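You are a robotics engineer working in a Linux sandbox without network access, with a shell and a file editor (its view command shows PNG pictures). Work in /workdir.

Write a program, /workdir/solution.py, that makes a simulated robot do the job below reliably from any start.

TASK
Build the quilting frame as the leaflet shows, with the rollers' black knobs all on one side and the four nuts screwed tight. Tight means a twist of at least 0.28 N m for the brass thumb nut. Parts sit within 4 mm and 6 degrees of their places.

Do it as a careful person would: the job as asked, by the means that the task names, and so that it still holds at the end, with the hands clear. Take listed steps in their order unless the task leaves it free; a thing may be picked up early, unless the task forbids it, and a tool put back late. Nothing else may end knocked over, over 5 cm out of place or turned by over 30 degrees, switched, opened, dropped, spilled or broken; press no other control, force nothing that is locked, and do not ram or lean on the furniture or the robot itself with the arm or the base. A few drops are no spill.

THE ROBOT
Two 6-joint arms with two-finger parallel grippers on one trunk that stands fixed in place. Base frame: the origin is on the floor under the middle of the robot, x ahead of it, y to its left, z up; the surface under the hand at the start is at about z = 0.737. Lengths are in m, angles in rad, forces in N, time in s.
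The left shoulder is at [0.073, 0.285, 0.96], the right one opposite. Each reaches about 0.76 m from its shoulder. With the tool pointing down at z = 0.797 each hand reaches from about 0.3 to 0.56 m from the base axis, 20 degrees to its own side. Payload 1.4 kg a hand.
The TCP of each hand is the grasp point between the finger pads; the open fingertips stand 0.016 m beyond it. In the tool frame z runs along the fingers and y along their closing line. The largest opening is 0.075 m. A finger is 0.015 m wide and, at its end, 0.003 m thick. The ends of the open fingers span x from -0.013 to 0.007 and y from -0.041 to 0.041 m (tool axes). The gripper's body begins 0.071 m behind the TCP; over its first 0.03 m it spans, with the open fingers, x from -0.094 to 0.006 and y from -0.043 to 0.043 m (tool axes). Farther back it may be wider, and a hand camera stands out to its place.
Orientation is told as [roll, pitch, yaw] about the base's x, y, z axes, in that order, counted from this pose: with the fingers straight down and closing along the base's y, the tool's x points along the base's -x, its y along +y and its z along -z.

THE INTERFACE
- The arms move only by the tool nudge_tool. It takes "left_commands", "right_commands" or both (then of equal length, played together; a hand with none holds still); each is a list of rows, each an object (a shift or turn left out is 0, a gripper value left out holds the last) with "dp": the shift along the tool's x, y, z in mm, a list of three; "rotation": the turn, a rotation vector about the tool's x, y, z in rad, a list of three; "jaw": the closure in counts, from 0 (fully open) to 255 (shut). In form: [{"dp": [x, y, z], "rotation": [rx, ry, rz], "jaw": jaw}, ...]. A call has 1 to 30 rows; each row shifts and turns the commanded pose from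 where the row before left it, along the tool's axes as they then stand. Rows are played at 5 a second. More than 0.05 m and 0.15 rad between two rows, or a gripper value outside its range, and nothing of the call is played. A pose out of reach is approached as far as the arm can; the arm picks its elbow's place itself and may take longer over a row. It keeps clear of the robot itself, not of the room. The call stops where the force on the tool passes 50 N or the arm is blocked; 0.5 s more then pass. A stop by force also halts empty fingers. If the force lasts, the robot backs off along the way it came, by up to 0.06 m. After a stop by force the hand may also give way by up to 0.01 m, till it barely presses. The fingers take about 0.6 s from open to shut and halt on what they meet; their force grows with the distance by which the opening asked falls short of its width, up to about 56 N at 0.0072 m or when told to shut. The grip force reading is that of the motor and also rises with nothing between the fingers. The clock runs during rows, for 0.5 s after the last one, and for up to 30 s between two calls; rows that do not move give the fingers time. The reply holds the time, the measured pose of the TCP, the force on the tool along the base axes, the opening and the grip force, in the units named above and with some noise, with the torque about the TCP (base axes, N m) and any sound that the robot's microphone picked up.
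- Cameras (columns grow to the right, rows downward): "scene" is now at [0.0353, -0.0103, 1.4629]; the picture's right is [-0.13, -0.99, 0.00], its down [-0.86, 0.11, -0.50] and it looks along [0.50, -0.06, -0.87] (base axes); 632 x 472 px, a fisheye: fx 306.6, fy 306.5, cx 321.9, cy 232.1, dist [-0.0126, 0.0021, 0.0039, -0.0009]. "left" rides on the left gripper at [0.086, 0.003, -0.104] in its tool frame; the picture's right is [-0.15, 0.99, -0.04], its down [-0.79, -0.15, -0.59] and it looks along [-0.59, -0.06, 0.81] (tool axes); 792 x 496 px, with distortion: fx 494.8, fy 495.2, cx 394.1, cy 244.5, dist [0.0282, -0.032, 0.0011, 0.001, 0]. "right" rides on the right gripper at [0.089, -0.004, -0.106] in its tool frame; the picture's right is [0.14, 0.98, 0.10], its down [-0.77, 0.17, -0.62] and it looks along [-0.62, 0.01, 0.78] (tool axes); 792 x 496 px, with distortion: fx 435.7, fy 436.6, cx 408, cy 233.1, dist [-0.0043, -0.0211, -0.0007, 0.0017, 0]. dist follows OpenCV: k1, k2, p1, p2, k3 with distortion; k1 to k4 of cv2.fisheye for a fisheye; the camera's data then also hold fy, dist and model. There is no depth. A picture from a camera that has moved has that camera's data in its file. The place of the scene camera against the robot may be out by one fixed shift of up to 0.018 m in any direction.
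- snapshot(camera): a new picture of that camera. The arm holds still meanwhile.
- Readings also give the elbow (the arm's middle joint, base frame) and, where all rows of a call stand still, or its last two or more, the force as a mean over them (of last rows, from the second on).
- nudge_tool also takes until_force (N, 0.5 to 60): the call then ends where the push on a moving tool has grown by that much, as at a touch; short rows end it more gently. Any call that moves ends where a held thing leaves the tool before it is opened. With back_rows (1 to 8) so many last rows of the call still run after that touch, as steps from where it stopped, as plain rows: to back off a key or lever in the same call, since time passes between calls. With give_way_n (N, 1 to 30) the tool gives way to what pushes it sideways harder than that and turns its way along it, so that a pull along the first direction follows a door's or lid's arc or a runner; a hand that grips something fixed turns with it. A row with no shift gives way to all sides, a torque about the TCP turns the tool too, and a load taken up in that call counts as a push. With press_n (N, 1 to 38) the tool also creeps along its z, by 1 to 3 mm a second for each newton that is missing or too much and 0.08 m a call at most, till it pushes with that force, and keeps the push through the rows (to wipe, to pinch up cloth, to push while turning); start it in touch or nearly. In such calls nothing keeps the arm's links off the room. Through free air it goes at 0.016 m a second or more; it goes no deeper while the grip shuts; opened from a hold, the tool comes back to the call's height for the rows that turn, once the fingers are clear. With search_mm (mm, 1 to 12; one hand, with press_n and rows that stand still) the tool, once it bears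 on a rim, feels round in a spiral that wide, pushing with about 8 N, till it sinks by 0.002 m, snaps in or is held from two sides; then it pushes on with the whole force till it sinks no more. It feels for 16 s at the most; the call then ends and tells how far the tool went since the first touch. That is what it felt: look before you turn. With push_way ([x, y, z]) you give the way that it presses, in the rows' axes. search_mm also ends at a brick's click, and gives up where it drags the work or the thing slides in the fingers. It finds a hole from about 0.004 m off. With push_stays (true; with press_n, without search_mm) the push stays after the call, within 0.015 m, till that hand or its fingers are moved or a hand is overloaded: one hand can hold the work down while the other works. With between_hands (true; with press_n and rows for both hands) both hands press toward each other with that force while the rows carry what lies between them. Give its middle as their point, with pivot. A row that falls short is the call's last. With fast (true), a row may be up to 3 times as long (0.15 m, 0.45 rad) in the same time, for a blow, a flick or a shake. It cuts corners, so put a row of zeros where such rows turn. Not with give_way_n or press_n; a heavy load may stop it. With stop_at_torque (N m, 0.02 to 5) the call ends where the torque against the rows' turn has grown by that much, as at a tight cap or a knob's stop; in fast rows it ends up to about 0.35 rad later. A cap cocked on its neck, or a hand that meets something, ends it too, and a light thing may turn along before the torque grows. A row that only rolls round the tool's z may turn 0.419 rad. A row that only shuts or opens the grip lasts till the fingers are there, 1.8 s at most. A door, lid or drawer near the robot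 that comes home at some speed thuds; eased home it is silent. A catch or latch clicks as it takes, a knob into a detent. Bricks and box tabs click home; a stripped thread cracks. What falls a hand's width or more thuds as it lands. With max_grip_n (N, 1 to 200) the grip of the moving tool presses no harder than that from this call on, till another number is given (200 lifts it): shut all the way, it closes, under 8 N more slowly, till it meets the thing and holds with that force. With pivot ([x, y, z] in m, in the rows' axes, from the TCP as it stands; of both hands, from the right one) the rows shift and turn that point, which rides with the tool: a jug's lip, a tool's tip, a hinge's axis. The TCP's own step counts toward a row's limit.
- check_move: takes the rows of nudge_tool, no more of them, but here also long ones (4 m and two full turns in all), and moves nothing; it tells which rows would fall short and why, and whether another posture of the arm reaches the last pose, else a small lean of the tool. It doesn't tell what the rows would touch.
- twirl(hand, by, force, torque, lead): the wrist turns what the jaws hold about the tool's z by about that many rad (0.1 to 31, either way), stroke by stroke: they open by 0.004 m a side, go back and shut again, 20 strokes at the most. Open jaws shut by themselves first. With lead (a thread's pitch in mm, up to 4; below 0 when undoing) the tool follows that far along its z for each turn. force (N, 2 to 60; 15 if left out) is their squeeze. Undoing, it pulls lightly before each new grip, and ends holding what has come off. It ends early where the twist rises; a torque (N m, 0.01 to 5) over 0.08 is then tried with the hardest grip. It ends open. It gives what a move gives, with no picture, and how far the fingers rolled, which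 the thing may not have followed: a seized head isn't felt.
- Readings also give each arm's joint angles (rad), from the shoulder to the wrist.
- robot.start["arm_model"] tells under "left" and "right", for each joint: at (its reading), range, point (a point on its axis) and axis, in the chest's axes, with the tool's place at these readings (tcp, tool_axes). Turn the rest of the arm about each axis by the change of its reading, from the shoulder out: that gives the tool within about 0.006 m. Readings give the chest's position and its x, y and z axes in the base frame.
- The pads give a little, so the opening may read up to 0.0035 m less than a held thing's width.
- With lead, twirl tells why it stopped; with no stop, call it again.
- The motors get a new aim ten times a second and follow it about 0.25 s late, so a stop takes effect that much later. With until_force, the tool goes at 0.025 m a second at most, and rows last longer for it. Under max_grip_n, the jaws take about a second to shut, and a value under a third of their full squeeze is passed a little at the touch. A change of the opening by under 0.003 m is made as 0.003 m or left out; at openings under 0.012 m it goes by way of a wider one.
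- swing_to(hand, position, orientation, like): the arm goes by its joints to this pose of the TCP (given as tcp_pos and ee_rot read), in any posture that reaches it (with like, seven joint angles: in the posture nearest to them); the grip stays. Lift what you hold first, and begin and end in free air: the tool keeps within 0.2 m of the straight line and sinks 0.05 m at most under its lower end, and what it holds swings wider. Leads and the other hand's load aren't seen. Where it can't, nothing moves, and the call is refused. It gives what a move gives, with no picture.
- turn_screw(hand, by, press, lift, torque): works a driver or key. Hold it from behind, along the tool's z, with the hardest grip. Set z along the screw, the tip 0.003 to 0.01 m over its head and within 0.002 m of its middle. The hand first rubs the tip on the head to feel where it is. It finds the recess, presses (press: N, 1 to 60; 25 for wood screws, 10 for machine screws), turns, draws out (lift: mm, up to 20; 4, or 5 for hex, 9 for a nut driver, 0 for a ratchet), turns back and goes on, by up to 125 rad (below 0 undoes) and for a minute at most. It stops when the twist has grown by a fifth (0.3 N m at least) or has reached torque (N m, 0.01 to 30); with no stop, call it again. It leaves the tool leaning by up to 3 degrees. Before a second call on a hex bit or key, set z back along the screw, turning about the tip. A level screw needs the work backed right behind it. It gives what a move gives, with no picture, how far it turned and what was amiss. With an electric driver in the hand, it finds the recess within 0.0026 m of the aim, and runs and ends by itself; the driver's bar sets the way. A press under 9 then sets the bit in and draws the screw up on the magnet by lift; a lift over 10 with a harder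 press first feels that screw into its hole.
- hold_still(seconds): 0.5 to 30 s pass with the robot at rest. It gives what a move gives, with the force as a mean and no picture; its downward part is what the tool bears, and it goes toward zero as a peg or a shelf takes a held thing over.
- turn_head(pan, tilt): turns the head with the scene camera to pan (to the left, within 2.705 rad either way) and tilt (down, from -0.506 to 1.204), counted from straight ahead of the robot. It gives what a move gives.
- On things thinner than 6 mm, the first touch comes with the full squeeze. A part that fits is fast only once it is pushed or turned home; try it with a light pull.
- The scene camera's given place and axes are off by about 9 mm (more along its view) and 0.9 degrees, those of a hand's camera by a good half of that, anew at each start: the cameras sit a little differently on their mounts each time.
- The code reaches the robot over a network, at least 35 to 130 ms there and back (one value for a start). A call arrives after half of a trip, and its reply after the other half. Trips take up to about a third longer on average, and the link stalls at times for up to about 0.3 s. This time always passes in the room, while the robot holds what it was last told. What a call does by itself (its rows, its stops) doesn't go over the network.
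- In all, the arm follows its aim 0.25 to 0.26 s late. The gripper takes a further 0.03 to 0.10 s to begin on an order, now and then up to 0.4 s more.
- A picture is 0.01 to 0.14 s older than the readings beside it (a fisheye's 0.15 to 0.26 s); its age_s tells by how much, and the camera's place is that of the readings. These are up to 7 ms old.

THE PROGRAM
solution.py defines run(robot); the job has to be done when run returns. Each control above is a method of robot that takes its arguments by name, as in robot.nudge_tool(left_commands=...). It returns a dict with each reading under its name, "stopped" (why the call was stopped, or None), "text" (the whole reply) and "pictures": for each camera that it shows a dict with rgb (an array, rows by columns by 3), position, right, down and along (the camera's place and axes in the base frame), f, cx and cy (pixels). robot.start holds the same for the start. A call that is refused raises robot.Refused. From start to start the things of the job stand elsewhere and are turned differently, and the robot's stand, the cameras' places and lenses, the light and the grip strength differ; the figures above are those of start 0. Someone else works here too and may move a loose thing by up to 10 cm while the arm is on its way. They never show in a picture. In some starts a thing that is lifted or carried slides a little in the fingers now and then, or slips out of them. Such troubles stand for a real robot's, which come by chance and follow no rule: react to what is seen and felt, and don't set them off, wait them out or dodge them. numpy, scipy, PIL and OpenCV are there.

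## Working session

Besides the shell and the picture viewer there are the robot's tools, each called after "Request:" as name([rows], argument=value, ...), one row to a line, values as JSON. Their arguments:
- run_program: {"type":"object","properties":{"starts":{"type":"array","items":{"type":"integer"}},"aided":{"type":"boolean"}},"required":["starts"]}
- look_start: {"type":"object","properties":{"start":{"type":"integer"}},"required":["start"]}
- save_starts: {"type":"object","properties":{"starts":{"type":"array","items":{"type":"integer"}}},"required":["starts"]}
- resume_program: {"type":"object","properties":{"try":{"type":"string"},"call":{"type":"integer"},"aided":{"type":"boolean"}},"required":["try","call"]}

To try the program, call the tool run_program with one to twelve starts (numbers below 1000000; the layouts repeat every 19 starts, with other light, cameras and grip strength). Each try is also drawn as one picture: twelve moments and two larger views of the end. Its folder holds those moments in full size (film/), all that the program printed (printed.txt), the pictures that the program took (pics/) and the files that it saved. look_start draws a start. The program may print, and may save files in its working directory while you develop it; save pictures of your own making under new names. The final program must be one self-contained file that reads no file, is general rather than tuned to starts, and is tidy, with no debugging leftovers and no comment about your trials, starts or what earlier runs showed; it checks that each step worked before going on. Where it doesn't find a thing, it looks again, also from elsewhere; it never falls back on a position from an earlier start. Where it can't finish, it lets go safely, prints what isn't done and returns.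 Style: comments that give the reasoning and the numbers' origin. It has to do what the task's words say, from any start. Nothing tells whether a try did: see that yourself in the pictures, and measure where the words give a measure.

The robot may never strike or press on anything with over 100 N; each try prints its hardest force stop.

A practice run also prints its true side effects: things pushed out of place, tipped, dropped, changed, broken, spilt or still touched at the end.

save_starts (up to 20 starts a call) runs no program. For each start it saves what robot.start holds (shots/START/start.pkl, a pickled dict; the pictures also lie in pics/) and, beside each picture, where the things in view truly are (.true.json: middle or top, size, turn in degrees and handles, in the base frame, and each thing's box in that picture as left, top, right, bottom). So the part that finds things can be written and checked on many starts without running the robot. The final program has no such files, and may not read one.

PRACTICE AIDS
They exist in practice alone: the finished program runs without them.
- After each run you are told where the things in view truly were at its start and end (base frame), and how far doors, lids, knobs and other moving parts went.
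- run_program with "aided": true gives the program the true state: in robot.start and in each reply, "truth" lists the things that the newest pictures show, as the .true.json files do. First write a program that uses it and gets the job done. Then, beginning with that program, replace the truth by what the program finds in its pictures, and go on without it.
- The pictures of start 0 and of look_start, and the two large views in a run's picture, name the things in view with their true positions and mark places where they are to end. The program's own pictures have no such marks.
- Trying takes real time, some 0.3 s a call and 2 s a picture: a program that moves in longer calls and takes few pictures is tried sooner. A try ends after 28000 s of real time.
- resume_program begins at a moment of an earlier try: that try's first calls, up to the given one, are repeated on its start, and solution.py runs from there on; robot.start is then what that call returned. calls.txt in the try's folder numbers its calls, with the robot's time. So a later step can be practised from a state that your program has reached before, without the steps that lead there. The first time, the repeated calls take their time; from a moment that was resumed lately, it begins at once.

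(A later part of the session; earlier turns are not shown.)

View /workdir/pics/m0.png

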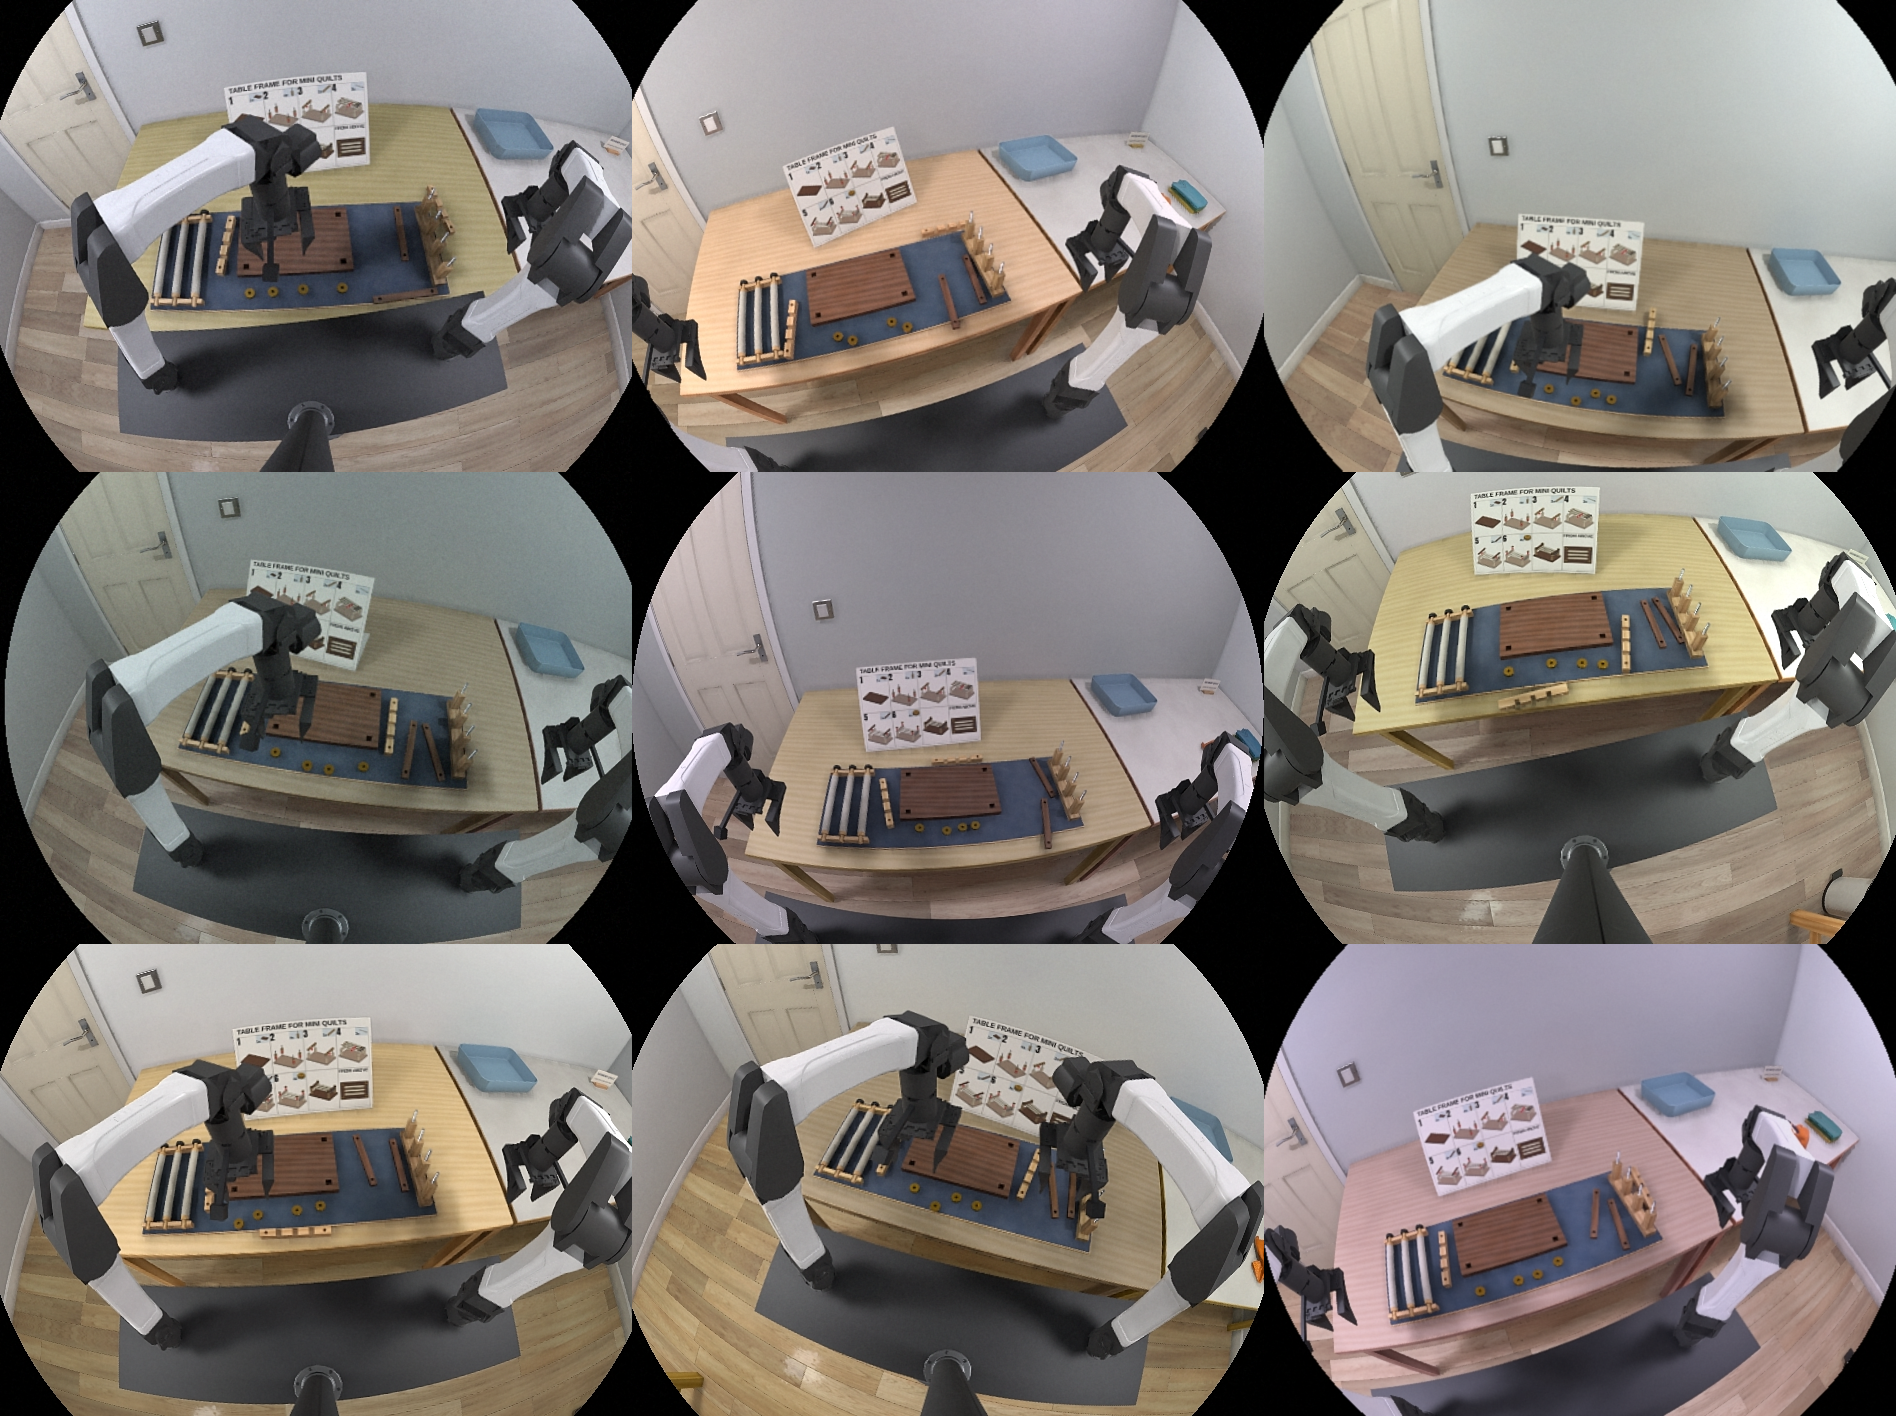

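```bash
cd /workdir && python3 -c "
import json,pickle
from collections import defaultdict
for s in range(20):
    g=defaultdict(list)
    for c in ['scene','left','right']:
      d=json.load(open(f'shots/{s}/pics/000_{c}.true.json'))
      for t in d['things']:
        if not any(u['centre']==t['centre'] for u in g[t['name']]): g[t['name']].append(t)
    f=lambda t:'(%.3f,%.3f|%d,%d)'%(*t['centre'][:2],t['yaw'],t['tilt'])
    st=pickle.load(open(f'shots/{s}/start.pkl','rb'))
    print(s,'B',[f(t) for t in g['project board']],'R',*[f(t) for t in g['notched rail']],'K',*[f(t) for t in g['keeper bar']],'Lmax',f(g['frame leg'][-1]), 'nut tilt',[t['tilt'] for t in g['brass thumb nut']], [t['yaw'] for t in g['quilt roller']], set(g)-{'project board','notched rail','keeper bar','frame leg','brass thumb nut','quilt roller'})
"
python3 -c "
import pickle,numpy as np
from scipy.spatial.transform import Rotation as R
for s in range(20):
    st=pickle.load(open(f'/workdir/shots/{s}/start.pkl','rb'))
    o=[]
    for h in ['left','right']:
        p=st['pictures'][h]
        Rm=R.from_euler('xyz',st[h+'_ee_rot']).as_matrix()@np.diag([-1,1,-1])
        o+= [np.round(Rm.T@(p['position']-st[h+'_tcp_pos']),3),np.round(Rm.T@p['along'],2),np.round(Rm.T@p['right'],2),p['f']]
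    print(s,*o,st['pictures']['scene']['f'],st['chest position'][2])
"
```

```text
0 B ['(0.372,-0.005|-94,0)'] R (0.416,0.180|169,0) (0.461,-0.455|6,0) K (0.396,-0.304|173,0) (0.214,-0.274|89,0) Lmax (0.448,-0.385|86,0) nut tilt [0, 0, 0, 0] [-4.0, -4.0, -4.0] set()
1 B [] R (0.477,0.266|170,0) (0.722,-0.290|90,0) K (0.448,-0.197|174,0) (0.496,-0.295|176,0) Lmax (0.646,-0.339|91,0) nut tilt [0, 0, 0, 0] [1.0, 1.0, 1.0] set()
2 B ['(0.485,0.057|-94,0)'] R (0.505,0.249|178,0) (0.596,-0.142|170,0) K (0.496,-0.196|-168,0) (0.461,-0.261|167,0) Lmax (0.558,-0.327|86,0) nut tilt [0, 0, 0, 0] [-4.0, -4.0, -4.0] set()
3 B ['(0.472,0.057|-93,0)'] R (0.489,0.268|178,0) (0.476,-0.129|-6,0) K (0.412,-0.180|170,0) (0.408,-0.247|-167,0) Lmax (0.555,-0.325|-91,0) nut tilt [0, 0, 0, 0] [-3.0, -3.0, -3.0] set()
4 B [] R (0.527,0.178|-165,0) (0.708,-0.039|-84,0) K (0.451,-0.298|174,0) (0.625,-0.319|14,0) Lmax (0.669,-0.373|95,0) nut tilt [0, 0, 0, 0] [5.0, 5.0, 5.0] set()
5 B [] R (0.345,0.043|92,90) (0.446,-0.225|-16,0) K (0.503,-0.325|0,0) (0.509,-0.377|-173,0) Lmax (0.593,-0.431|85,0) nut tilt [0, 0, 0, 0] [-5.0, -5.0, -5.0] set()
6 B ['(0.483,0.057|-90,0)'] R (0.477,0.259|-178,0) (0.316,0.026|-92,0) K (0.518,-0.179|-172,0) (0.493,-0.274|-180,0) Lmax (0.583,-0.324|90,0) nut tilt [0, 0, 0, 0] [0.0, 0.0, 0.0] set()
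7 B ['(0.461,0.098|-92,0)'] R (0.461,0.294|177,0) (0.484,-0.096|167,0) K (0.457,-0.167|-169,0) (0.469,-0.226|-180,0) Lmax (0.546,-0.273|-93,0) nut tilt [0, 0, 0, 0] [-2.0, -2.0, -2.0] set()
8 B [] R (0.518,0.173|175,0) (0.534,-0.476|-10,90) K (0.507,-0.294|152,0) (0.443,-0.337|-12,0) Lmax (0.595,-0.410|88,0) nut tilt [0, 0, 0, 0] [-2.0, -2.0, -2.0] set()
9 B ['(0.507,0.094|-93,0)'] R (0.389,0.323|-11,0) (0.506,-0.120|-16,0) K (0.585,-0.190|20,0) (0.575,-0.335|176,90) Lmax (0.589,-0.284|87,0) nut tilt [0, 0, 0, 0] [-3.0, -3.0, -3.0] set()
10 B ['(0.538,0.127|-87,0)'] R (0.533,0.332|180,0) (0.718,-0.185|97,0) K (0.575,-0.123|179,0) (0.556,-0.158|180,0) Lmax (0.652,-0.236|-174,0) nut tilt [0, 0, 0, 0] [3.0, 3.0, 3.0] set()
11 B ['(0.476,-0.014|-93,0)'] R (0.494,0.202|172,0) (0.461,-0.223|171,0) K (0.310,-0.295|87,0) (0.529,-0.317|-144,0) Lmax (0.559,-0.413|87,0) nut tilt [0, 0, 0, 0] [-3.0, -3.0, -3.0] set()
12 B [] R (0.510,0.267|-177,0) (0.584,-0.134|170,0) K (0.552,-0.214|-2,0) (0.516,-0.260|-14,0) Lmax (0.633,-0.309|-173,0) nut tilt [0, 0, 0, 0] [2.0, 2.0, 2.0] set()
13 B ['(0.484,0.136|-89,0)'] R (0.498,0.354|-170,0) (0.334,-0.094|100,0) K (0.492,-0.120|-178,0) (0.483,-0.176|169,0) Lmax (0.596,-0.253|91,0) nut tilt [0, 0, 0, 0] [1.0, 1.0, 1.0] set()
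14 B [] R (0.519,0.239|175,0) (0.491,-0.156|170,0) K (0.410,-0.201|0,0) (0.593,-0.248|-2,0) Lmax (0.573,-0.349|87,0) nut tilt [0, 0, 0, 0] [-3.0, -3.0, -3.0] set()
15 B [] R (0.469,0.352|-2,0) (0.433,-0.079|8,0) K (0.552,-0.128|178,0) (0.528,-0.200|-174,0) Lmax (0.599,-0.261|89,0) nut tilt [0, 0, 0, 0] [-1.0, -1.0, -1.0] set()
16 B ['(0.398,0.104|-88,0)'] R (0.406,0.311|-7,0) (0.224,0.063|103,13) K (0.288,-0.138|87,0) (0.466,-0.191|31,0) Lmax (0.512,-0.281|-86,0) nut tilt [0, 0, 0, 0] [2.0, 2.0, 2.0] set()
17 B [] R (0.409,0.230|15,0) (0.504,-0.180|-176,0) K (0.553,-0.224|-176,0) (0.547,-0.277|177,0) Lmax (0.621,-0.359|94,0) nut tilt [0, 0, 0, 0] [4.0, 4.0, 4.0] set()
18 B ['(0.403,0.043|-96,0)'] R (0.430,0.256|169,0) (0.409,-0.164|168,0) K (0.485,-0.235|174,0) (0.382,-0.278|-14,0) Lmax (0.462,-0.332|84,0) nut tilt [0, 0, 0, 0] [-6.0, -6.0, -6.0] set()
19 B ['(0.372,-0.005|-94,0)'] R (0.416,0.180|169,0) (0.461,-0.455|6,0) K (0.396,-0.304|173,0) (0.214,-0.274|89,0) Lmax (0.448,-0.385|86,0) nut tilt [0, 0, 0, 0] [-4.0, -4.0, -4.0] set()
0 [ 0.087  0.002 -0.104] [-0.59 -0.05  0.81] [-0.15  0.99 -0.05] 494.8 [ 0.088 -0.004 -0.106] [-0.63  0.01  0.78] [0.14 0.98 0.1 ] 435.7 306.6 0.9601
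1 [ 0.09   0.005 -0.106] [-0.65 -0.06  0.75] [-0.17  0.98 -0.06] 450.5 [ 0.085 -0.003 -0.102] [-0.61  0.13  0.78] [ 0.09  0.99 -0.09] 410.5 300.2 0.96
2 [ 0.082  0.008 -0.107] [-0.6  -0.03  0.8 ] [-0.06  1.   -0.01] 426.0 [ 0.079 -0.014 -0.103] [-0.59  0.07  0.81] [0.12 0.99 0.01] 464.3 288.3 0.96
3 [ 0.078  0.013 -0.101] [-0.62 -0.    0.79] [-0.08  0.99 -0.06] 518.2 [ 0.08  -0.006 -0.102] [-0.58  0.12  0.81] [ 0.12  0.99 -0.06] 493.8 295.2 0.96
4 [ 0.079  0.011 -0.101] [-0.57 -0.11  0.82] [-0.18  0.98  0.01] 482.6 [ 0.086 -0.013 -0.105] [-0.56  0.09  0.82] [ 0.13  0.99 -0.01] 488.1 291.8 0.96
5 [ 0.082  0.009 -0.104] [-0.66 -0.1   0.74] [-0.15  0.99 -0.01] 433.5 [ 0.089 -0.007 -0.106] [-0.62  0.08  0.78] [0.15 0.99 0.02] 492.0 305.6 0.9602
6 [ 0.083  0.014 -0.103] [-0.59  0.01  0.81] [-0.02  1.   -0.02] 423.3 [ 0.081 -0.005 -0.105] [-0.67  0.11  0.74] [ 0.14  0.99 -0.02] 457.3 305.2 0.96
7 [ 0.086  0.014 -0.105] [-0.65 -0.07  0.76] [-0.08  1.    0.02] 475.0 [ 0.085 -0.002 -0.104] [-0.57  0.05  0.82] [ 0.02  1.   -0.05] 399.9 307.8 0.9599
8 [ 0.087  0.002 -0.105] [-0.55 -0.03  0.83] [-0.12  0.99 -0.05] 497.3 [ 0.082 -0.011 -0.105] [-0.54  0.1   0.83] [ 0.04  0.99 -0.1 ] 474.9 305.6 0.96
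9 [ 0.081  0.002 -0.105] [-0.6  -0.04  0.8 ] [-0.11  0.99 -0.03] 469.4 [ 0.078 -0.002 -0.102] [-0.56  0.03  0.83] [0.16 0.98 0.07] 433.4 303.1 0.96
10 [ 0.085  0.012 -0.105] [-0.54  0.    0.84] [-0.06  1.   -0.04] 503.4 [ 0.076 -0.013 -0.1  ] [-0.67 -0.    0.74] [0.02 1.   0.02] 455.0 305.2 0.96
11 [ 0.086  0.008 -0.102] [-0.58  0.01  0.81] [-0.07  1.   -0.06] 477.6 [ 0.083 -0.011 -0.101] [-0.55  0.01  0.83] [0.08 1.   0.04] 454.1 301.7 0.9599
12 [ 0.081  0.01  -0.101] [-0.61 -0.04  0.79] [-0.01  1.    0.04] 445.2 [ 0.08  -0.007 -0.103] [-0.65  0.13  0.75] [ 0.15  0.99 -0.04] 435.1 286.0 0.9599
13 [ 0.085  0.002 -0.106] [-0.55 -0.07  0.83] [-0.07  1.    0.03] 439.9 [ 0.084 -0.006 -0.106] [-0.67  0.03  0.75] [-0.    1.   -0.04] 452.7 293.8 0.9598
14 [ 0.08   0.002 -0.103] [-0.64 -0.02  0.77] [-0.1   0.99 -0.05] 432.8 [ 0.086 -0.007 -0.105] [-0.64  0.12  0.76] [0.18 0.98 0.  ] 438.8 315.8 0.96
15 [ 0.083  0.009 -0.1  ] [-0.57 -0.04  0.82] [-0.08  1.   -0.  ] 530.9 [ 0.085 -0.004 -0.104] [-0.54  0.09  0.84] [ 0.08  1.   -0.05] 406.9 296.7 0.96
16 [ 0.081  0.01  -0.105] [-0.6  -0.06  0.8 ] [-0.02  1.    0.05] 456.8 [ 0.078 -0.008 -0.103] [-0.56 -0.02  0.83] [0.14 0.98 0.11] 447.7 310.8 0.9599
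17 [ 0.084  0.013 -0.103] [-0.68 -0.01  0.73] [-0.07  1.   -0.05] 441.0 [ 0.077 -0.004 -0.102] [-0.59  0.01  0.81] [-0.01  1.   -0.02] 469.3 274.7 0.96
18 [ 0.086  0.011 -0.106] [-0.63 -0.01  0.77] [-0.    1.    0.02] 452.1 [ 0.081 -0.006 -0.101] [-0.56  0.1   0.82] [ 0.13  0.99 -0.03] 441.6 287.6 0.96
19 [ 0.082  0.01  -0.103] [-0.65 -0.03  0.76] [-0.08  1.   -0.03] 441.8 [ 0.081 -0.013 -0.104] [-0.55  0.02  0.84] [0.14 0.99 0.07] 434.4 306.4 0.96
```

```bash
cd /workdir && mkdir -p dev && cat > solution.py <<'EOF'
import numpy as np, pickle, time, os
from scipy.spatial.transform import Rotation as Rot
R0=np.diag([-1.,1,-1])
def rot(rpy): return Rot.from_euler('xyz',rpy).as_matrix()@R0
def run(robot):
    print(os.getcwd(), [a for a in dir(robot) if not a.startswith('_')])
    st={'r':robot.start}
    log=[]
    def show(tag,r,h):
        st['r']=r
        print(tag,r['t'],r[h+'_tcp_pos'],r[h+'_ee_rot'],r[h+'_contact_force'],r['stopped'],list(r.get('pictures',{})))
    def go(h,p,rpy):
        r=st['r']; P=np.array(r[h+'_tcp_pos']); Rm=rot(r[h+'_ee_rot']); Rt=rot(rpy)
        rv=Rot.from_matrix(Rm.T@Rt).as_rotvec(); d=np.array(p)-P
        n=int(max(np.linalg.norm(d)/0.03,np.linalg.norm(rv)/0.12))+1
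        rows=[]
        for i in range(n):
            Ri=Rm@Rot.from_rotvec(rv*i/n).as_matrix()
            rows.append({'dp':list(Ri.T@d/n*1000),'rotation':list(rv/n)})
        r=robot.nudge_tool(**{h+'_commands':rows}); show('go %s %s'%(p,rpy),r,h); return r
    print(robot.start.get('truth'))
    for i in range(3):
        r=robot.nudge_tool(left_commands=[{'dp':[0,0,0]}]); show('zero',r,'left')
    print(r['text']); print(r.keys())
    go('left',[0.5,0.0,1.0],[0,-0.45,0]); r=robot.snapshot(camera='left'); print(r['text'], r.keys())
    go('left',[0.58,0.07,0.98],[0,-0.15,0]); robot.snapshot(camera='left')
    go('left',[0.58,0.07,1.05],[0,-0.55,0]); robot.snapshot(camera='left')
    go('left',[0.58,-0.05,1.05],[0,-0.55,0]); robot.snapshot(camera='left')
    go('left',[0.38,0.0,0.95],[0,0,0]); robot.snapshot(camera='left')
    go('left',[0.42,0.0,0.95],[0,0,0]); robot.snapshot(camera='left')
    go('left',[0.42,0.2,0.90],[0,0,0]); robot.snapshot(camera='left')
    go('left',[0.42,0.31,0.90],[0,0,0]); robot.snapshot(camera='left')
    go('left',[0.42,0.28,0.90],[0,0,1.2]); robot.snapshot(camera='left')
    go('left',[0.25,0.5,0.97],[0,0,0]); robot.snapshot(camera='scene')
    go('right',[0.36,-0.38,0.97],[0,0,0]); robot.snapshot(camera='right')
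    go('right',[0.36,-0.33,0.95],[0,0,-1.3]); robot.snapshot(camera='right')
    go('right',[0.36,-0.43,0.95],[0,0,1.3]); robot.snapshot(camera='right')
    t=time.process_time(); a=np.random.rand(1000,1000); a@a; print('cpu',time.process_time()-t)
EOF
```

```text
(no output)
```

Request:
run_program(starts=[0], aided=true)

```text
start 0: the program ran to its end; ended at 28 s after 29 calls; force stops 0; side effects: none; picture: runs/003_start0/film.png
truly, at the start (base frame, m): frame leg middle [0.249, -0.373, 0.814], turned 86.0 degrees; frame leg middle [0.315, -0.377, 0.814], turned 86.0 degrees; frame leg middle [0.382, -0.381, 0.814], turned 86.0 degrees; frame leg middle [0.448, -0.385, 0.814], turned 86.0 degrees; notched rail middle [0.416, 0.18, 0.758], turned 169.0 degrees; notched rail middle [0.461, -0.455, 0.748], turned 6.0 degrees; quilt roller middle [0.396, 0.37, 0.763], turned -4.0 degrees; quilt roller middle [0.392, 0.314, 0.763], turned -4.0 degrees; quilt roller middle [0.388, 0.257, 0.763], turned -4.0 degrees; keeper bar middle [0.396, -0.304, 0.752], turned 173.0 degrees; keeper bar middle [0.214, -0.274, 0.752], turned 89.0 degrees; brass thumb nut middle [0.271, 0.118, 0.753], turned -53.0 degrees; brass thumb nut middle [0.269, 0.058, 0.753], turned 61.0 degrees; brass thumb nut middle [0.267, -0.017, 0.753], turned 53.0 degrees; brass thumb nut middle [0.258, -0.114, 0.753], turned -17.0 degrees; project board middle [0.372, -0.005, 0.753], turned -94.0 degrees
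truly, at the end (base frame, m): frame leg middle [0.249, -0.373, 0.814], turned 86.0 degrees; frame leg middle [0.315, -0.377, 0.814], turned 86.0 degrees; frame leg middle [0.382, -0.381, 0.814], turned 86.0 degrees; frame leg middle [0.448, -0.385, 0.814], turned 86.0 degrees; notched rail middle [0.416, 0.18, 0.758], turned 169.0 degrees; notched rail middle [0.461, -0.455, 0.748], turned 6.0 degrees; quilt roller middle [0.396, 0.37, 0.763], turned -4.0 degrees; quilt roller middle [0.392, 0.314, 0.763], turned -4.0 degrees; quilt roller middle [0.388, 0.257, 0.763], turned -4.0 degrees; keeper bar middle [0.396, -0.304, 0.752], turned 173.0 degrees; keeper bar middle [0.214, -0.274, 0.752], turned 89.0 degrees; brass thumb nut middle [0.271, 0.118, 0.753], turned -53.0 degrees; brass thumb nut middle [0.269, 0.058, 0.753], turned 61.0 degrees; brass thumb nut middle [0.267, -0.017, 0.753], turned 53.0 degrees; brass thumb nut middle [0.258, -0.114, 0.753], turned -17.0 degrees
]
right_contact_force: [0.8, 0.4, 0.0]
right_mean force: [0.08, 0.06, 0.25]
right_moment: [-0.01, 0.03, -0.02]
right_grip_width: 0.0749
right_grip_force: 0.1
right_joint angles: [-0.84, 0.058, 0.0, 1.822, 1.246, 1.581, -0.824]
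right_elbow: [0.083, -0.3261, 1.224]
left joints allow a turn about the tool's z of: [2.967, -1.222]
chest position: [-0.0001, -0.0001, 0.9601]
chest axes: [[1.0, 0.0, 0.0], [0.0, 1.0, 0.0], [0.0, 0.0, 1.0]]
head pan, tilt: [-0.126, 1.047]
dict_keys(['stopped', 'text', 't', 'left_tcp_pos', 'left_ee_rot', 'left_contact_force', 'left_mean force', 'left_moment', 'left_grip_width', 'left_grip_force', 'left_joint angles', 'left_elbow', 'right_tcp_pos', 'right_ee_rot', 'right_contact_force', 'right_mean force', 'right_moment', 'right_grip_width', 'right_grip_force', 'right_joint angles', 'right_elbow', "left joints allow a turn about the tool's z of", 'chest position', 'chest axes', 'head pan, tilt', 'truth', 'pictures'])
go [0.5, 0.0, 1.0] [0, -0.45, 0] 4.2 [0.4522, -0.0026, 1.0022] [-0.053, -0.382, 0.019] [-9.0, 7.6, -4.0] None []
taken dict_keys(['stopped', 'text', 'taken', 'truth', 'pictures'])
go [0.58, 0.07, 0.98] [0, -0.15, 0] 5.0 [0.4526, 0.0003, 1.0012] [-0.044, -0.377, 0.01] [-7.2, 5.9, -3.1] None []
go [0.58, 0.07, 1.05] [0, -0.55, 0] 5.8 [0.4596, 0.0049, 1.0024] [-0.046, -0.387, 0.012] [-8.9, 6.3, -3.7] None []
go [0.58, -0.05, 1.05] [0, -0.55, 0] 6.6 [0.4608, 0.004, 1.0031] [-0.047, -0.391, 0.011] [-5.9, 5.0, -1.7] None []
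go [0.38, 0.0, 0.95] [0, 0, 0] 7.8 [0.4284, 0.0131, 0.9526] [0.039, -0.194, -0.012] [12.7, -8.5, 3.4] None []
go [0.42, 0.0, 0.95] [0, 0, 0] 8.7 [0.4261, 0.0134, 0.9525] [0.04, -0.182, -0.007] [3.9, -1.1, -2.0] None []
go [0.42, 0.2, 0.9] [0, 0, 0] 10.7 [0.4086, 0.1985, 0.8971] [0.009, 0.045, 0.023] [12.1, -4.2, 0.5] None []
go [0.42, 0.31, 0.9] [0, 0, 0] 12.1 [0.4225, 0.3091, 0.8974] [-0.014, -0.002, 0.007] [11.0, 1.6, 0.6] None []
go [0.42, 0.28, 0.9] [0, 0, 1.2] 14.7 [0.4182, 0.2774, 0.9008] [-0.009, 0.016, 1.131] [10.5, -0.7, 0.6] None []
go [0.25, 0.5, 0.97] [0, 0, 0] 17.3 [0.2459, 0.4965, 0.9627] [0.005, -0.023, 0.089] [3.3, 2.3, -1.6] None []
go [0.36, -0.38, 0.97] [0, 0, 0] 19.3 [0.3607, -0.3827, 0.9701] [-0.007, -0.028, 0.024] [-9.4, 1.4, -3.8] None []
go [0.36, -0.33, 0.95] [0, 0, -1.3] 22.4 [0.3585, -0.329, 0.9479] [-0.054, 0.033, -1.306] [9.1, -2.3, 2.7] None []
go [0.36, -0.43, 0.95] [0, 0, 1.3] 27.5 [0.359, -0.4272, 0.9509] [-0.007, 0.009, 1.255] [9.7, 0.4, 2.6] None []
cpu 0.03931651000000003
```

```bash
cd /workdir/runs/003_start0 && ls . pics | tr '\n' ' '; cut -c1-600 printed.txt | head -22; cut -c1-200 calls.txt | head -12
```

```text
.: calls.txt film film.png pics printed.txt solution.py  pics: 000_left.json 000_left.png 000_right.json 000_right.png 000_scene.json 000_scene.png 005_left.json 005_left.png 008_left.json 008_left.png 010_left.json 010_left.png 012_left.json 012_left.png 014_left.json 014_left.png 016_left.json 016_left.png 019_left.json 019_left.png 021_left.json 021_left.png 023_left.json 023_left.png 026_scene.json 026_scene.png 028_right.json 028_right.png 031_right.json 031_right.png 034_right.json 034_right.png /workdir/runs/003_start0 ['Refused', 'start']
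[{'name': 'frame leg', 'centre': [0.249, -0.373, 0.814], 'size': [0.023, 0.023, 0.127], 'yaw': 86.0, 'tilt': 0, 'foot_top_z': [0.75, 0.877]}, {'name': 'frame leg', 'centre': [0.315, -0.377, 0.814], 'size': [0.023, 0.023, 0.127], 'yaw': 86.0, 'tilt': 0, 'foot_top_z': [0.75, 0.877]}, {'name': 'frame leg', 'centre': [0.382, -0.381, 0.814], 'size': [0.023, 0.023, 0.127], 'yaw': 86.0, 'tilt': 0, 'foot_top_z': [0.75, 0.877]}, {'name': 'frame leg', 'centre': [0.448, -0.385, 0.814], 'size': [0.023, 0.023, 0.127], 'yaw': 86.0, 'tilt': 0, 'foot_top_z': [0.75, 0.877]}, {'name': 'notched rail', 'centre': 
zero 0.8 [0.2751, 0.0124, 0.968] [-0.005, -0.03, -0.016] [-0.2, -0.3, 0.5] None []
zero 1.5 [0.2751, 0.0124, 0.968] [-0.005, -0.03, -0.016] [0.2, -0.1, -0.2] None []
zero 2.3 [0.2751, 0.0124, 0.968] [-0.005, -0.03, -0.016] [-0.1, -0.3, -0.1] None []
t: 2.3
left_tcp_pos: [0.2751, 0.0124, 0.968]
left_ee_rot: [-0.005, -0.03, -0.016]
left_contact_force: [-0.1, -0.3, -0.1]
left_mean force: [-0.04, -0.12, -0.1]
left_moment: [-0.01, -0.01, 0.01]
left_grip_width: 0.0749
left_grip_force: 0.1
left_joint angles: [0.846, 0.429, 0.0, 1.344, 1.346, 1.59, 0.831]
left_elbow: [0.1461, 0.2029, 1.2]
right_tcp_pos: [0.209, -0.5167, 0.966]
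right_ee_rot: [-0.019, -0.003, -0.014]
right_contact_force: [0.8, 0.4, 0.0]
right_mean force: [0.08, 0.06, 0.25]
right_moment: [-0.01, 0.03, -0.02]
right_grip_width: 0.0749
right_grip_force: 0.1
1 0.8 s nudge_tool
2 1.5 s nudge_tool
3 2.3 s nudge_tool
4 4.2 s nudge_tool
5 4.3 s snapshot
6 5.0 s nudge_tool
7 5.1 s snapshot
8 5.8 s nudge_tool
9 5.9 s snapshot
10 6.6 s nudge_tool
11 6.7 s snapshot
12 7.8 s nudge_tool
```

View /workdir/runs/003_start0/film.png

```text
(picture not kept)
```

```bash
cd /workdir && cat > dev/mont.py <<'EOF'
import sys,cv2,numpy as np
# usage: mont.py out cols scale files...
out,cols,sc=sys.argv[1],int(sys.argv[2]),float(sys.argv[3])
ims=[]
for f in sys.argv[4:]:
    i=cv2.imread(f)
    if i is None: print('missing',f); continue
    if ('left' in f or 'right' in f) and 'film' not in f: i=i[::-1,::-1].copy()
    i=cv2.resize(i,None,fx=sc,fy=sc,interpolation=cv2.INTER_CUBIC if sc>1 else cv2.INTER_AREA)
    cv2.putText(i,f.split('/')[-1][:-4],(3,14),0,0.45,(0,255,255),1)
    ims.append(i)
H=max(i.shape[0] for i in ims);W=max(i.shape[1] for i in ims)
ims=[cv2.copyMakeBorder(i,0,H-i.shape[0],0,W-i.shape[1],0) for i in ims]
while len(ims)%cols: ims.append(np.zeros_like(ims[0]))
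cv2.imwrite(out,np.vstack([np.hstack(ims[k:k+cols]) for k in range(0,len(ims),cols)]))
EOF
P=runs/003_start0/pics; python3 dev/mont.py pics/a.png 2 1 $P/005_left.png $P/016_left.png $P/019_left.png $P/023_left.png $P/028_right.png $P/031_right.png
```

```text
(no output)
```

View /workdir/pics/a.png

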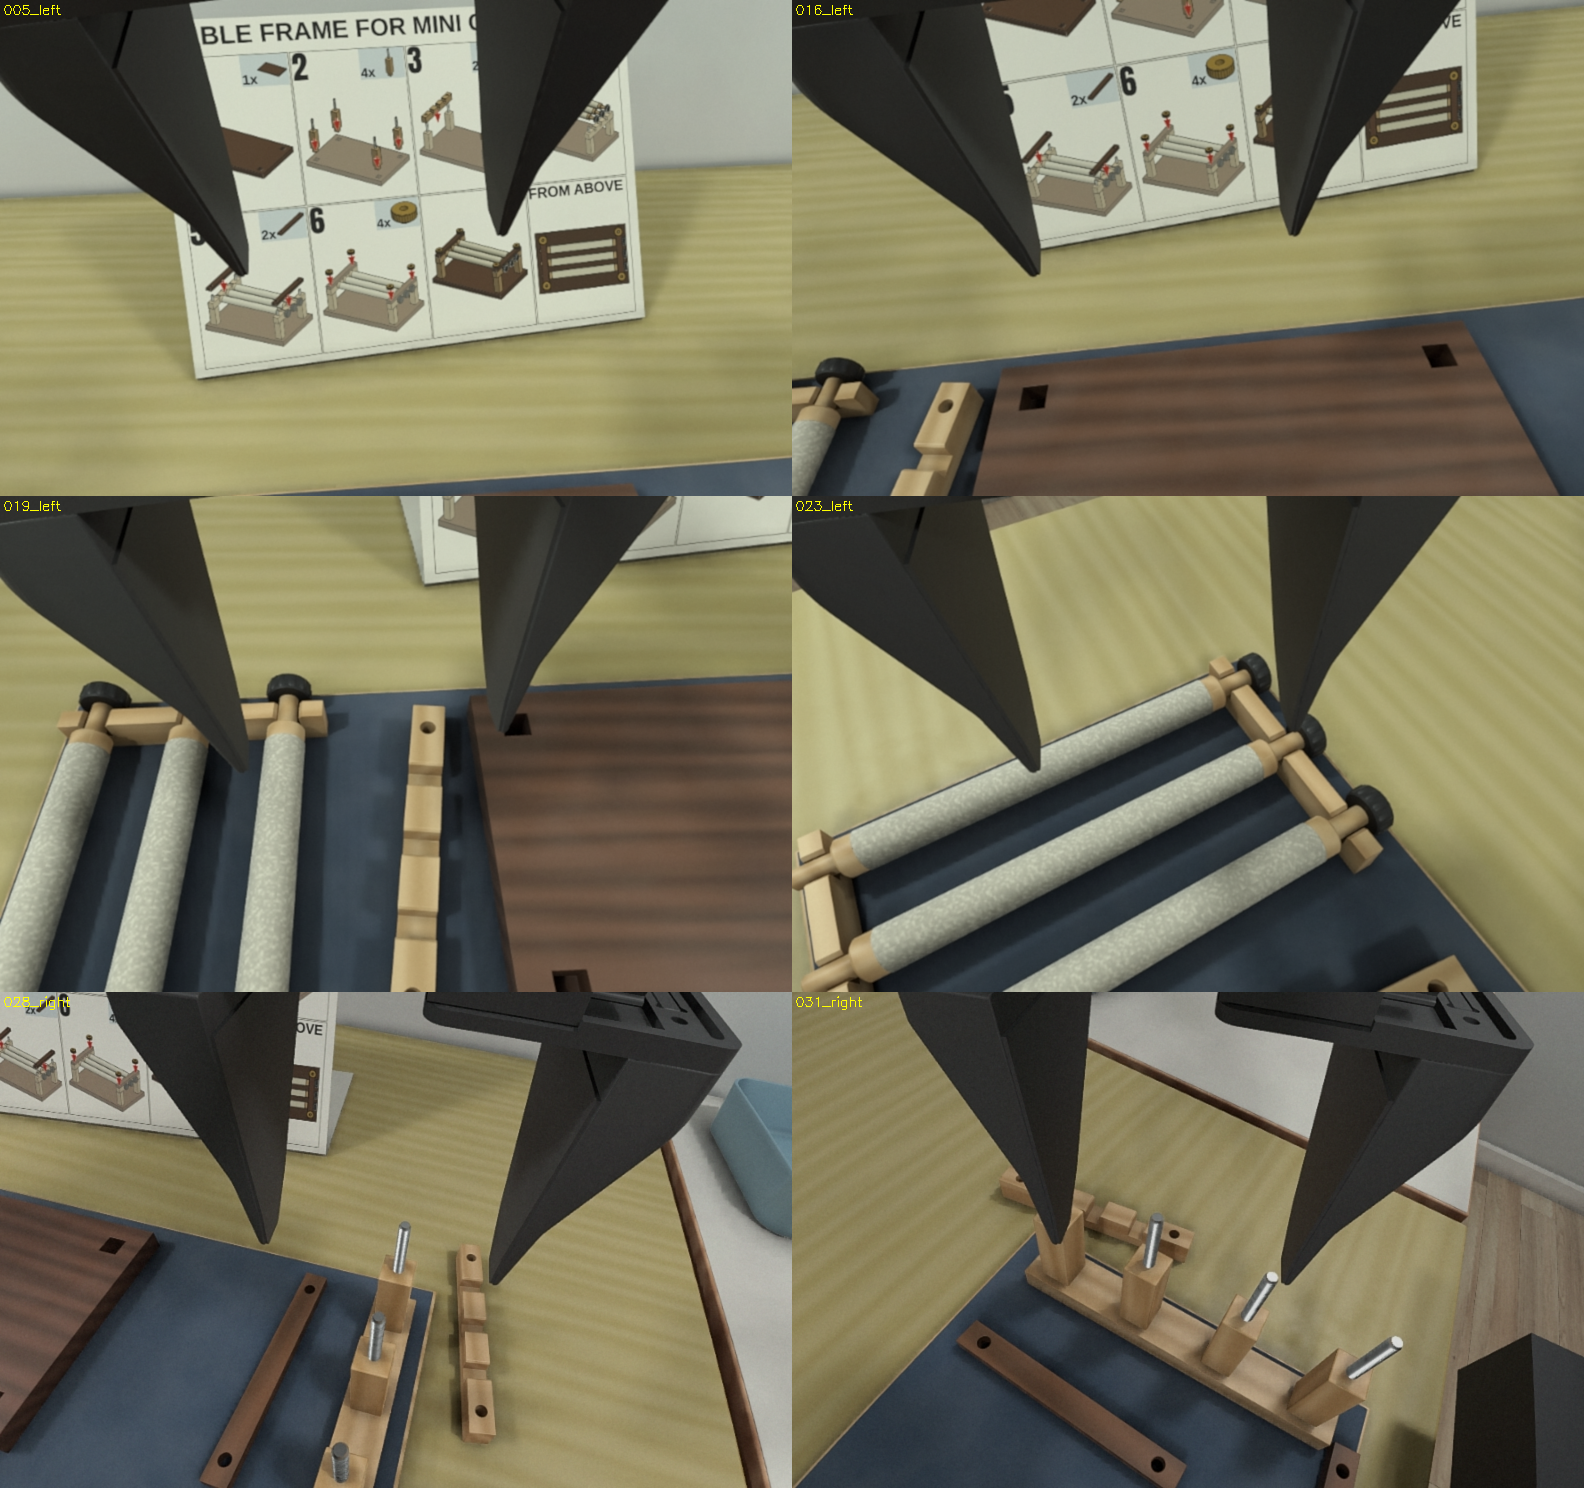

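```bash
cd /workdir && cat > dev/kin.py <<'EOF'
import numpy as np, pickle, cv2, json
from scipy.spatial.transform import Rotation as Rot
R0=np.diag([-1.,1,-1])
def rot(rpy): return Rot.from_euler('xyz',rpy).as_matrix()@R0
def rpy(R): return Rot.from_matrix(R@R0).as_euler('xyz')
def expm(v): return cv2.Rodrigues(np.asarray(v,float))[0]
def logm(R): return Rot.from_matrix(R).as_rotvec()
def T(R=None,p=None):
    M=np.eye(4)
    if R is not None: M[:3,:3]=R
    if p is not None: M[:3,3]=p
    return M
J=[0,1,3,4,5,6]
class Kin:
    def __init__(s,start,h):
        m=start['arm_model'][h]
        C=np.array(start['chest axes']).T; c=np.array(start['chest position'])
        s.at=np.array(m['at'])[J]; s.rng=np.array(m['range'])[J]
        s.pt=np.array(m['point'])[J]@C.T+c; a=np.array(m['axis'])[J]@C.T; s.ax=a/np.linalg.norm(a,axis=1)[:,None]
        s.T0=T(Rot.from_matrix(C@np.array(m['tool_axes']).T).as_matrix(),C@m['tcp']+c)
    def fk(s,q,jac=False):
        M=np.eye(4); A=[];P=[]
        for i in range(6):
            A.append(M[:3,:3]@s.ax[i]);P.append(M[:3,:3]@s.pt[i]+M[:3,3])
            R=expm(s.ax[i]*(q[i]-s.at[i])); M=M@T(R,s.pt[i]-R@s.pt[i])
        M=M@s.T0
        if not jac: return M
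        A=np.array(A);P=np.array(P)
        return M,np.vstack([np.cross(A,M[:3,3]-P).T,A.T]),P,A
    def ik(s,M,q0):
        q=np.array(q0,float)
        for it in range(60):
            F,Jm,_,_=s.fk(q,True)
            e=np.r_[M[:3,3]-F[:3,3],0.2*logm(M[:3,:3]@F[:3,:3].T)]
            if np.linalg.norm(e)<1e-5: return q
            Jm[3:]*=0.2
            d=Jm.T@np.linalg.solve(Jm@Jm.T+1e-4*np.eye(6),e)
            q=np.clip(q+d*min(1,0.4/np.abs(d).max()),s.rng[:,0],s.rng[:,1])
        return None
def tcp(r,h): return T(rot(r[h+'_ee_rot']),r[h+'_tcp_pos'])
def qof(r,h): return np.array(r[h+'_joint angles'])[J]
class Rec:
    """records calls for offline study"""
    def __init__(s,robot):
        s.robot=robot; s.start=robot.start; s.Refused=robot.Refused; s.last=dict(robot.start)
        s.f=open('log.pkl','wb'); s.put('start',{},robot.start)
    def put(s,n,k,r):
        r=dict(r); r['pictures']={c:{a:b for a,b in p.items() if a!='rgb'} for c,p in r.get('pictures',{}).items()}
        pickle.dump((n,k,r),s.f); s.f.flush()
    def __getattr__(s,n):
        def f(**k):
            r=getattr(s.robot,n)(**k); s.put(n,k,r)
            if 't' in r: s.last=r
            return r
        return f
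def load(run):
    L=[]
    with open(run+'/log.pkl','rb') as f:
        while True:
            try: L.append(pickle.load(f))
            except EOFError: return L
EOF
python3 - <<'EOF'
import sys; sys.path.insert(0,'/workdir/dev')
from kin import *
np.set_printoptions(precision=4,suppress=True,linewidth=150)
for s in [0,1]:
  st=pickle.load(open(f'/workdir/shots/{s}/start.pkl','rb'))
  for h in ['left','right']:
    k=Kin(st,h)
    M,Jm,P,A=k.fk([0,0,np.pi/2,np.pi/2,np.pi/2,0],True)
    print(h,np.hstack([P,A]),M[:3],sep='\n')
  break
EOF
cat > solution.py <<'EOF'
import sys; sys.path.insert(0,'/workdir/dev')
from kin import *
import time
np.set_printoptions(precision=4,suppress=True,linewidth=150)
def run(robot):
    robot=Rec(robot); h='left'; K=Kin(robot.start,h)
    def show(tag):
        r=robot.last; M=tcp(r,h); F=K.fk(qof(r,h))
        print(tag,r['t'],r[h+'_tcp_pos'],r[h+'_ee_rot'],r[h+'_contact_force'],r[h+'_moment'],qof(r,h),r['stopped'],'fkerr %.1f'%(1000*np.linalg.norm(F[:3,3]-M[:3,3])))
    def go(p,e,**k):
        r=robot.last; P=np.array(r[h+'_tcp_pos']); Rm=rot(r[h+'_ee_rot']); Rt=rot(e)
        rv=logm(Rm.T@Rt); d=np.array(p)-P
        n=int(max(np.linalg.norm(d)/0.03,np.linalg.norm(rv)/0.12))+1
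        rows=[{'dp':list((Rm@expm(rv*i/n)).T@d/n*1000),'rotation':list(rv/n)} for i in range(n)]
        r=robot.nudge_tool(**{h+'_commands':rows},**k); show('go %s %s'%(p,e)); return r
    def row(n=1,**k):
        robot.nudge_tool(**{h+'_commands':[k]*n}); show(str(k))
    t0=time.time()
    go([0.42,0.15,0.92],[0,-0.3,0])
    for i in range(3): row(dp=[0,0,0])
    for i in range(10): row(dp=[0,1,0])
    for i in range(12): row(dp=[0,-1,0])
    for i in range(6): row(dp=[0,0,1])
    for i in range(8): row(dp=[0,0,-1])
    for i in range(8): row(rotation=[0,0,0.02])
    for i in range(8): row(rotation=[0,0,-0.02])
    for i in range(6): go([0.42,0.12,0.92],[0,-0.3,0])
    print(time.time()-t0)
    r=go([0.7,0.1,0.95],[0,0,0]); print(r['text'])
    row(dp=[0,0,0])
    print(robot.check_move(left_commands=[{'dp':[-100,0,0]}]))
    r=robot.swing_to(hand='left',position=[0.42,0.12,0.92],orientation=[0,-0.3,0]); show('swing'); print(r['text'][:300])
    print(time.time()-t0)
EOF
```

```text
left
[[ 0.0599  0.2999  0.9192  0.      0.     -1.    ]
 [ 0.0799  0.2998  0.9601  0.0001  1.      0.    ]
 [ 0.0799  0.2998  1.2241  0.0001  1.     -0.    ]
 [ 0.3249  0.2999  1.2841  0.0001  1.     -0.    ]
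 [ 0.3644  0.2999  1.2101  1.     -0.0001 -0.    ]
 [ 0.3249  0.2999  1.1748  0.      0.      1.    ]]
[[-1.      0.0002 -0.      0.2809]
 [ 0.0002  1.     -0.      0.2999]
 [ 0.     -0.     -1.      1.0438]]
right
[[ 0.0599 -0.3001  0.9192  0.      0.      1.    ]
 [ 0.0799 -0.3001  0.9601  0.0002  1.      0.    ]
 [ 0.0799 -0.3001  1.2241  0.0002  1.      0.    ]
 [ 0.3249 -0.3001  1.284   0.0002  1.     -0.    ]
 [ 0.3644 -0.3002  1.2101 -1.      0.0001  0.0001]
 [ 0.3249 -0.3001  1.1747 -0.0002  0.0001 -1.    ]]
[[-1.      0.0001 -0.0002  0.2808]
 [ 0.0001  1.      0.     -0.3002]
 [ 0.0002  0.     -1.      1.0438]]
```

Request:
run_program(starts=[0])

```text
start 0: the program ran to its end; ended at 52 s after 66 calls; force stops 0; side effects: none; picture: runs/004_start0/film.png
truly, at the start (base frame, m): frame leg middle [0.249, -0.373, 0.814], turned 86.0 degrees; frame leg middle [0.315, -0.377, 0.814], turned 86.0 degrees; frame leg middle [0.382, -0.381, 0.814], turned 86.0 degrees; frame leg middle [0.448, -0.385, 0.814], turned 86.0 degrees; notched rail middle [0.416, 0.18, 0.758], turned 169.0 degrees; notched rail middle [0.461, -0.455, 0.748], turned 6.0 degrees; quilt roller middle [0.396, 0.37, 0.763], turned -4.0 degrees; quilt roller middle [0.392, 0.314, 0.763], turned -4.0 degrees; quilt roller middle [0.388, 0.257, 0.763], turned -4.0 degrees; keeper bar middle [0.396, -0.304, 0.752], turned 173.0 degrees; keeper bar middle [0.214, -0.274, 0.752], turned 89.0 degrees; brass thumb nut middle [0.271, 0.118, 0.753], turned -53.0 degrees; brass thumb nut middle [0.269, 0.058, 0.753], turned 61.0 degrees; brass thumb nut middle [0.267, -0.017, 0.753], turned 53.0 degrees; brass thumb nut middle [0.258, -0.114, 0.753], turned -17.0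 degrees; project board middle [0.372, -0.005, 0.753], turned -94.0 degrees
truly, at the end (base frame, m): frame leg middle [0.249, -0.373, 0.814], turned 86.0 degrees; frame leg middle [0.315, -0.377, 0.814], turned 86.0 degrees; frame leg middle [0.382, -0.381, 0.814], turned 86.0 degrees; frame leg middle [0.448, -0.385, 0.814], turned 86.0 degrees; notched rail middle [0.416, 0.18, 0.758], turned 169.0 degrees; notched rail middle [0.461, -0.455, 0.748], turned 6.0 degrees; quilt roller middle [0.396, 0.37, 0.763], turned -4.0 degrees; quilt roller middle [0.392, 0.314, 0.763], turned -4.0 degrees; quilt roller middle [0.388, 0.257, 0.763], turned -4.0 degrees; keeper bar middle [0.396, -0.304, 0.752], turned 173.0 degrees; keeper bar middle [0.214, -0.274, 0.752], turned 89.0 degrees; brass thumb nut middle [0.271, 0.118, 0.753], turned -53.0 degrees; brass thumb nut middle [0.269, 0.058, 0.753], turned 61.0 degrees; brass thumb nut middle [0.267, -0.017, 0.753], turned 53.0 degrees; brass thumb nut middle [0.258, -0.114, 0.753], turned -17.0 degrees; frame base middle [0.405, -0.007, 0.756], turned -94.0 degrees
 fkerr 0.6
go [0.42, 0.12, 0.92] [0, -0.3, 0] 48.1 [0.4194, 0.1199, 0.9196] [0.007, -0.297, -0.005] [-6.4, 4.2, -1.7] [-0.05, -0.09, 0.09] [0.475 0.422 1.539 0.916 1.71  0.452] None fkerr 0.7
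21.080687522888184
go [0.7, 0.1, 0.95] [0, 0, 0] 49.5 [0.5249, 0.1101, 0.9403] [0.003, -0.265, 0.002] [-6.0, 2.5, -0.5] [0.08, -0.18, 0.12] [0.389 1.049 0.387 1.461 1.674 0.379] None fkerr 0.2
t: 49.5
left_tcp_pos: [0.5249, 0.1101, 0.9403]
left_ee_rot: [0.003, -0.265, 0.002]
left_contact_force: [-6.0, 2.5, -0.5]
left_moment: [0.08, -0.18, 0.12]
left_grip_width: 0.0749
left_grip_force: 0.0
left_joint angles: [0.389, 1.049, 0.0, 0.387, 1.461, 1.674, 0.379]
left_elbow: [0.29, 0.205, 1.0921]
left hand out of reach, approached as far as the arm can: row 4 (row 4: joint 4 at its end (1 is at the shoulder); short by 0.017 m and 0.017 rad)
right_tcp_pos: [0.209, -0.5167, 0.966]
right_ee_rot: [-0.019, -0.003, -0.014]
right_contact_force: [0.7, 0.0, 0.3]
right_moment: [0.01, -0.03, 0.0]
right_grip_width: 0.0749
right_grip_force: 0.1
right_joint angles: [-0.84, 0.058, 0.0, 1.822, 1.246, 1.581, -0.824]
right_elbow: [0.083, -0.3261, 1.224]
left joints allow a turn about the tool's z of: [0.175, -1.745]
chest position: [-0.0001, -0.0001, 0.9601]
chest axes: [[1.0, 0.0, 0.0], [0.0, 1.0, 0.0], [0.0, 0.0, 1.0]]
head pan, tilt: [-0.126, 1.047]
{'dp': [0, 0, 0]} 50.2 [0.5203, 0.1116, 0.9397] [0.01, -0.246, -0.002] [-5.8, 0.9, -0.2] [0.08, -0.15, 0.13] [0.389 1.049 0.387 1.482 1.672 0.377] None fkerr 0.4
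{'stopped': None, 'text': 'left hand would fall short: row 1 (row 1: joint 4 at its end (1 is at the shoulder); short by 0.099 m and 0.0 rad; no clear posture reaches the last pose from here; it does with the tool turned by [0.0, -0.524, 0.0] rad about the base axes)', 'left hand would fall short': 'row 1 (row 1: joint 4 at its end (1 is at the shoulder); short by 0.099 m and 0.0 rad; no clear posture reaches the last pose from here; it does with the tool turned by [0.0, -0.524, 0.0] rad about the base axes)', 'pictures': {}}
swing 51.8 [0.413, 0.1229, 0.9119] [0.009, -0.237, -0.014] [9.5, -2.6, 2.1] [-0.05, 0.21, -0.07] [0.464 0.449 1.529 0.953 1.682 0.44 ] None fkerr 0.3
t: 51.8
left_tcp_pos: [0.413, 0.1229, 0.9119]
left_ee_rot: [0.009, -0.237, -0.014]
left_contact_force: [9.5, -2.6, 2.1]
left_moment: [-0.05, 0.21, -0.07]
left_grip_width: 0.0749
left_grip_force: 0.1
left_joint angles: [0.464, 0.449, 0.0, 1.529, 0.953, 1.682, 0.44]
left_elbow: [0.18, 0.24, 1.1981]
ri
22.871288061141968
```

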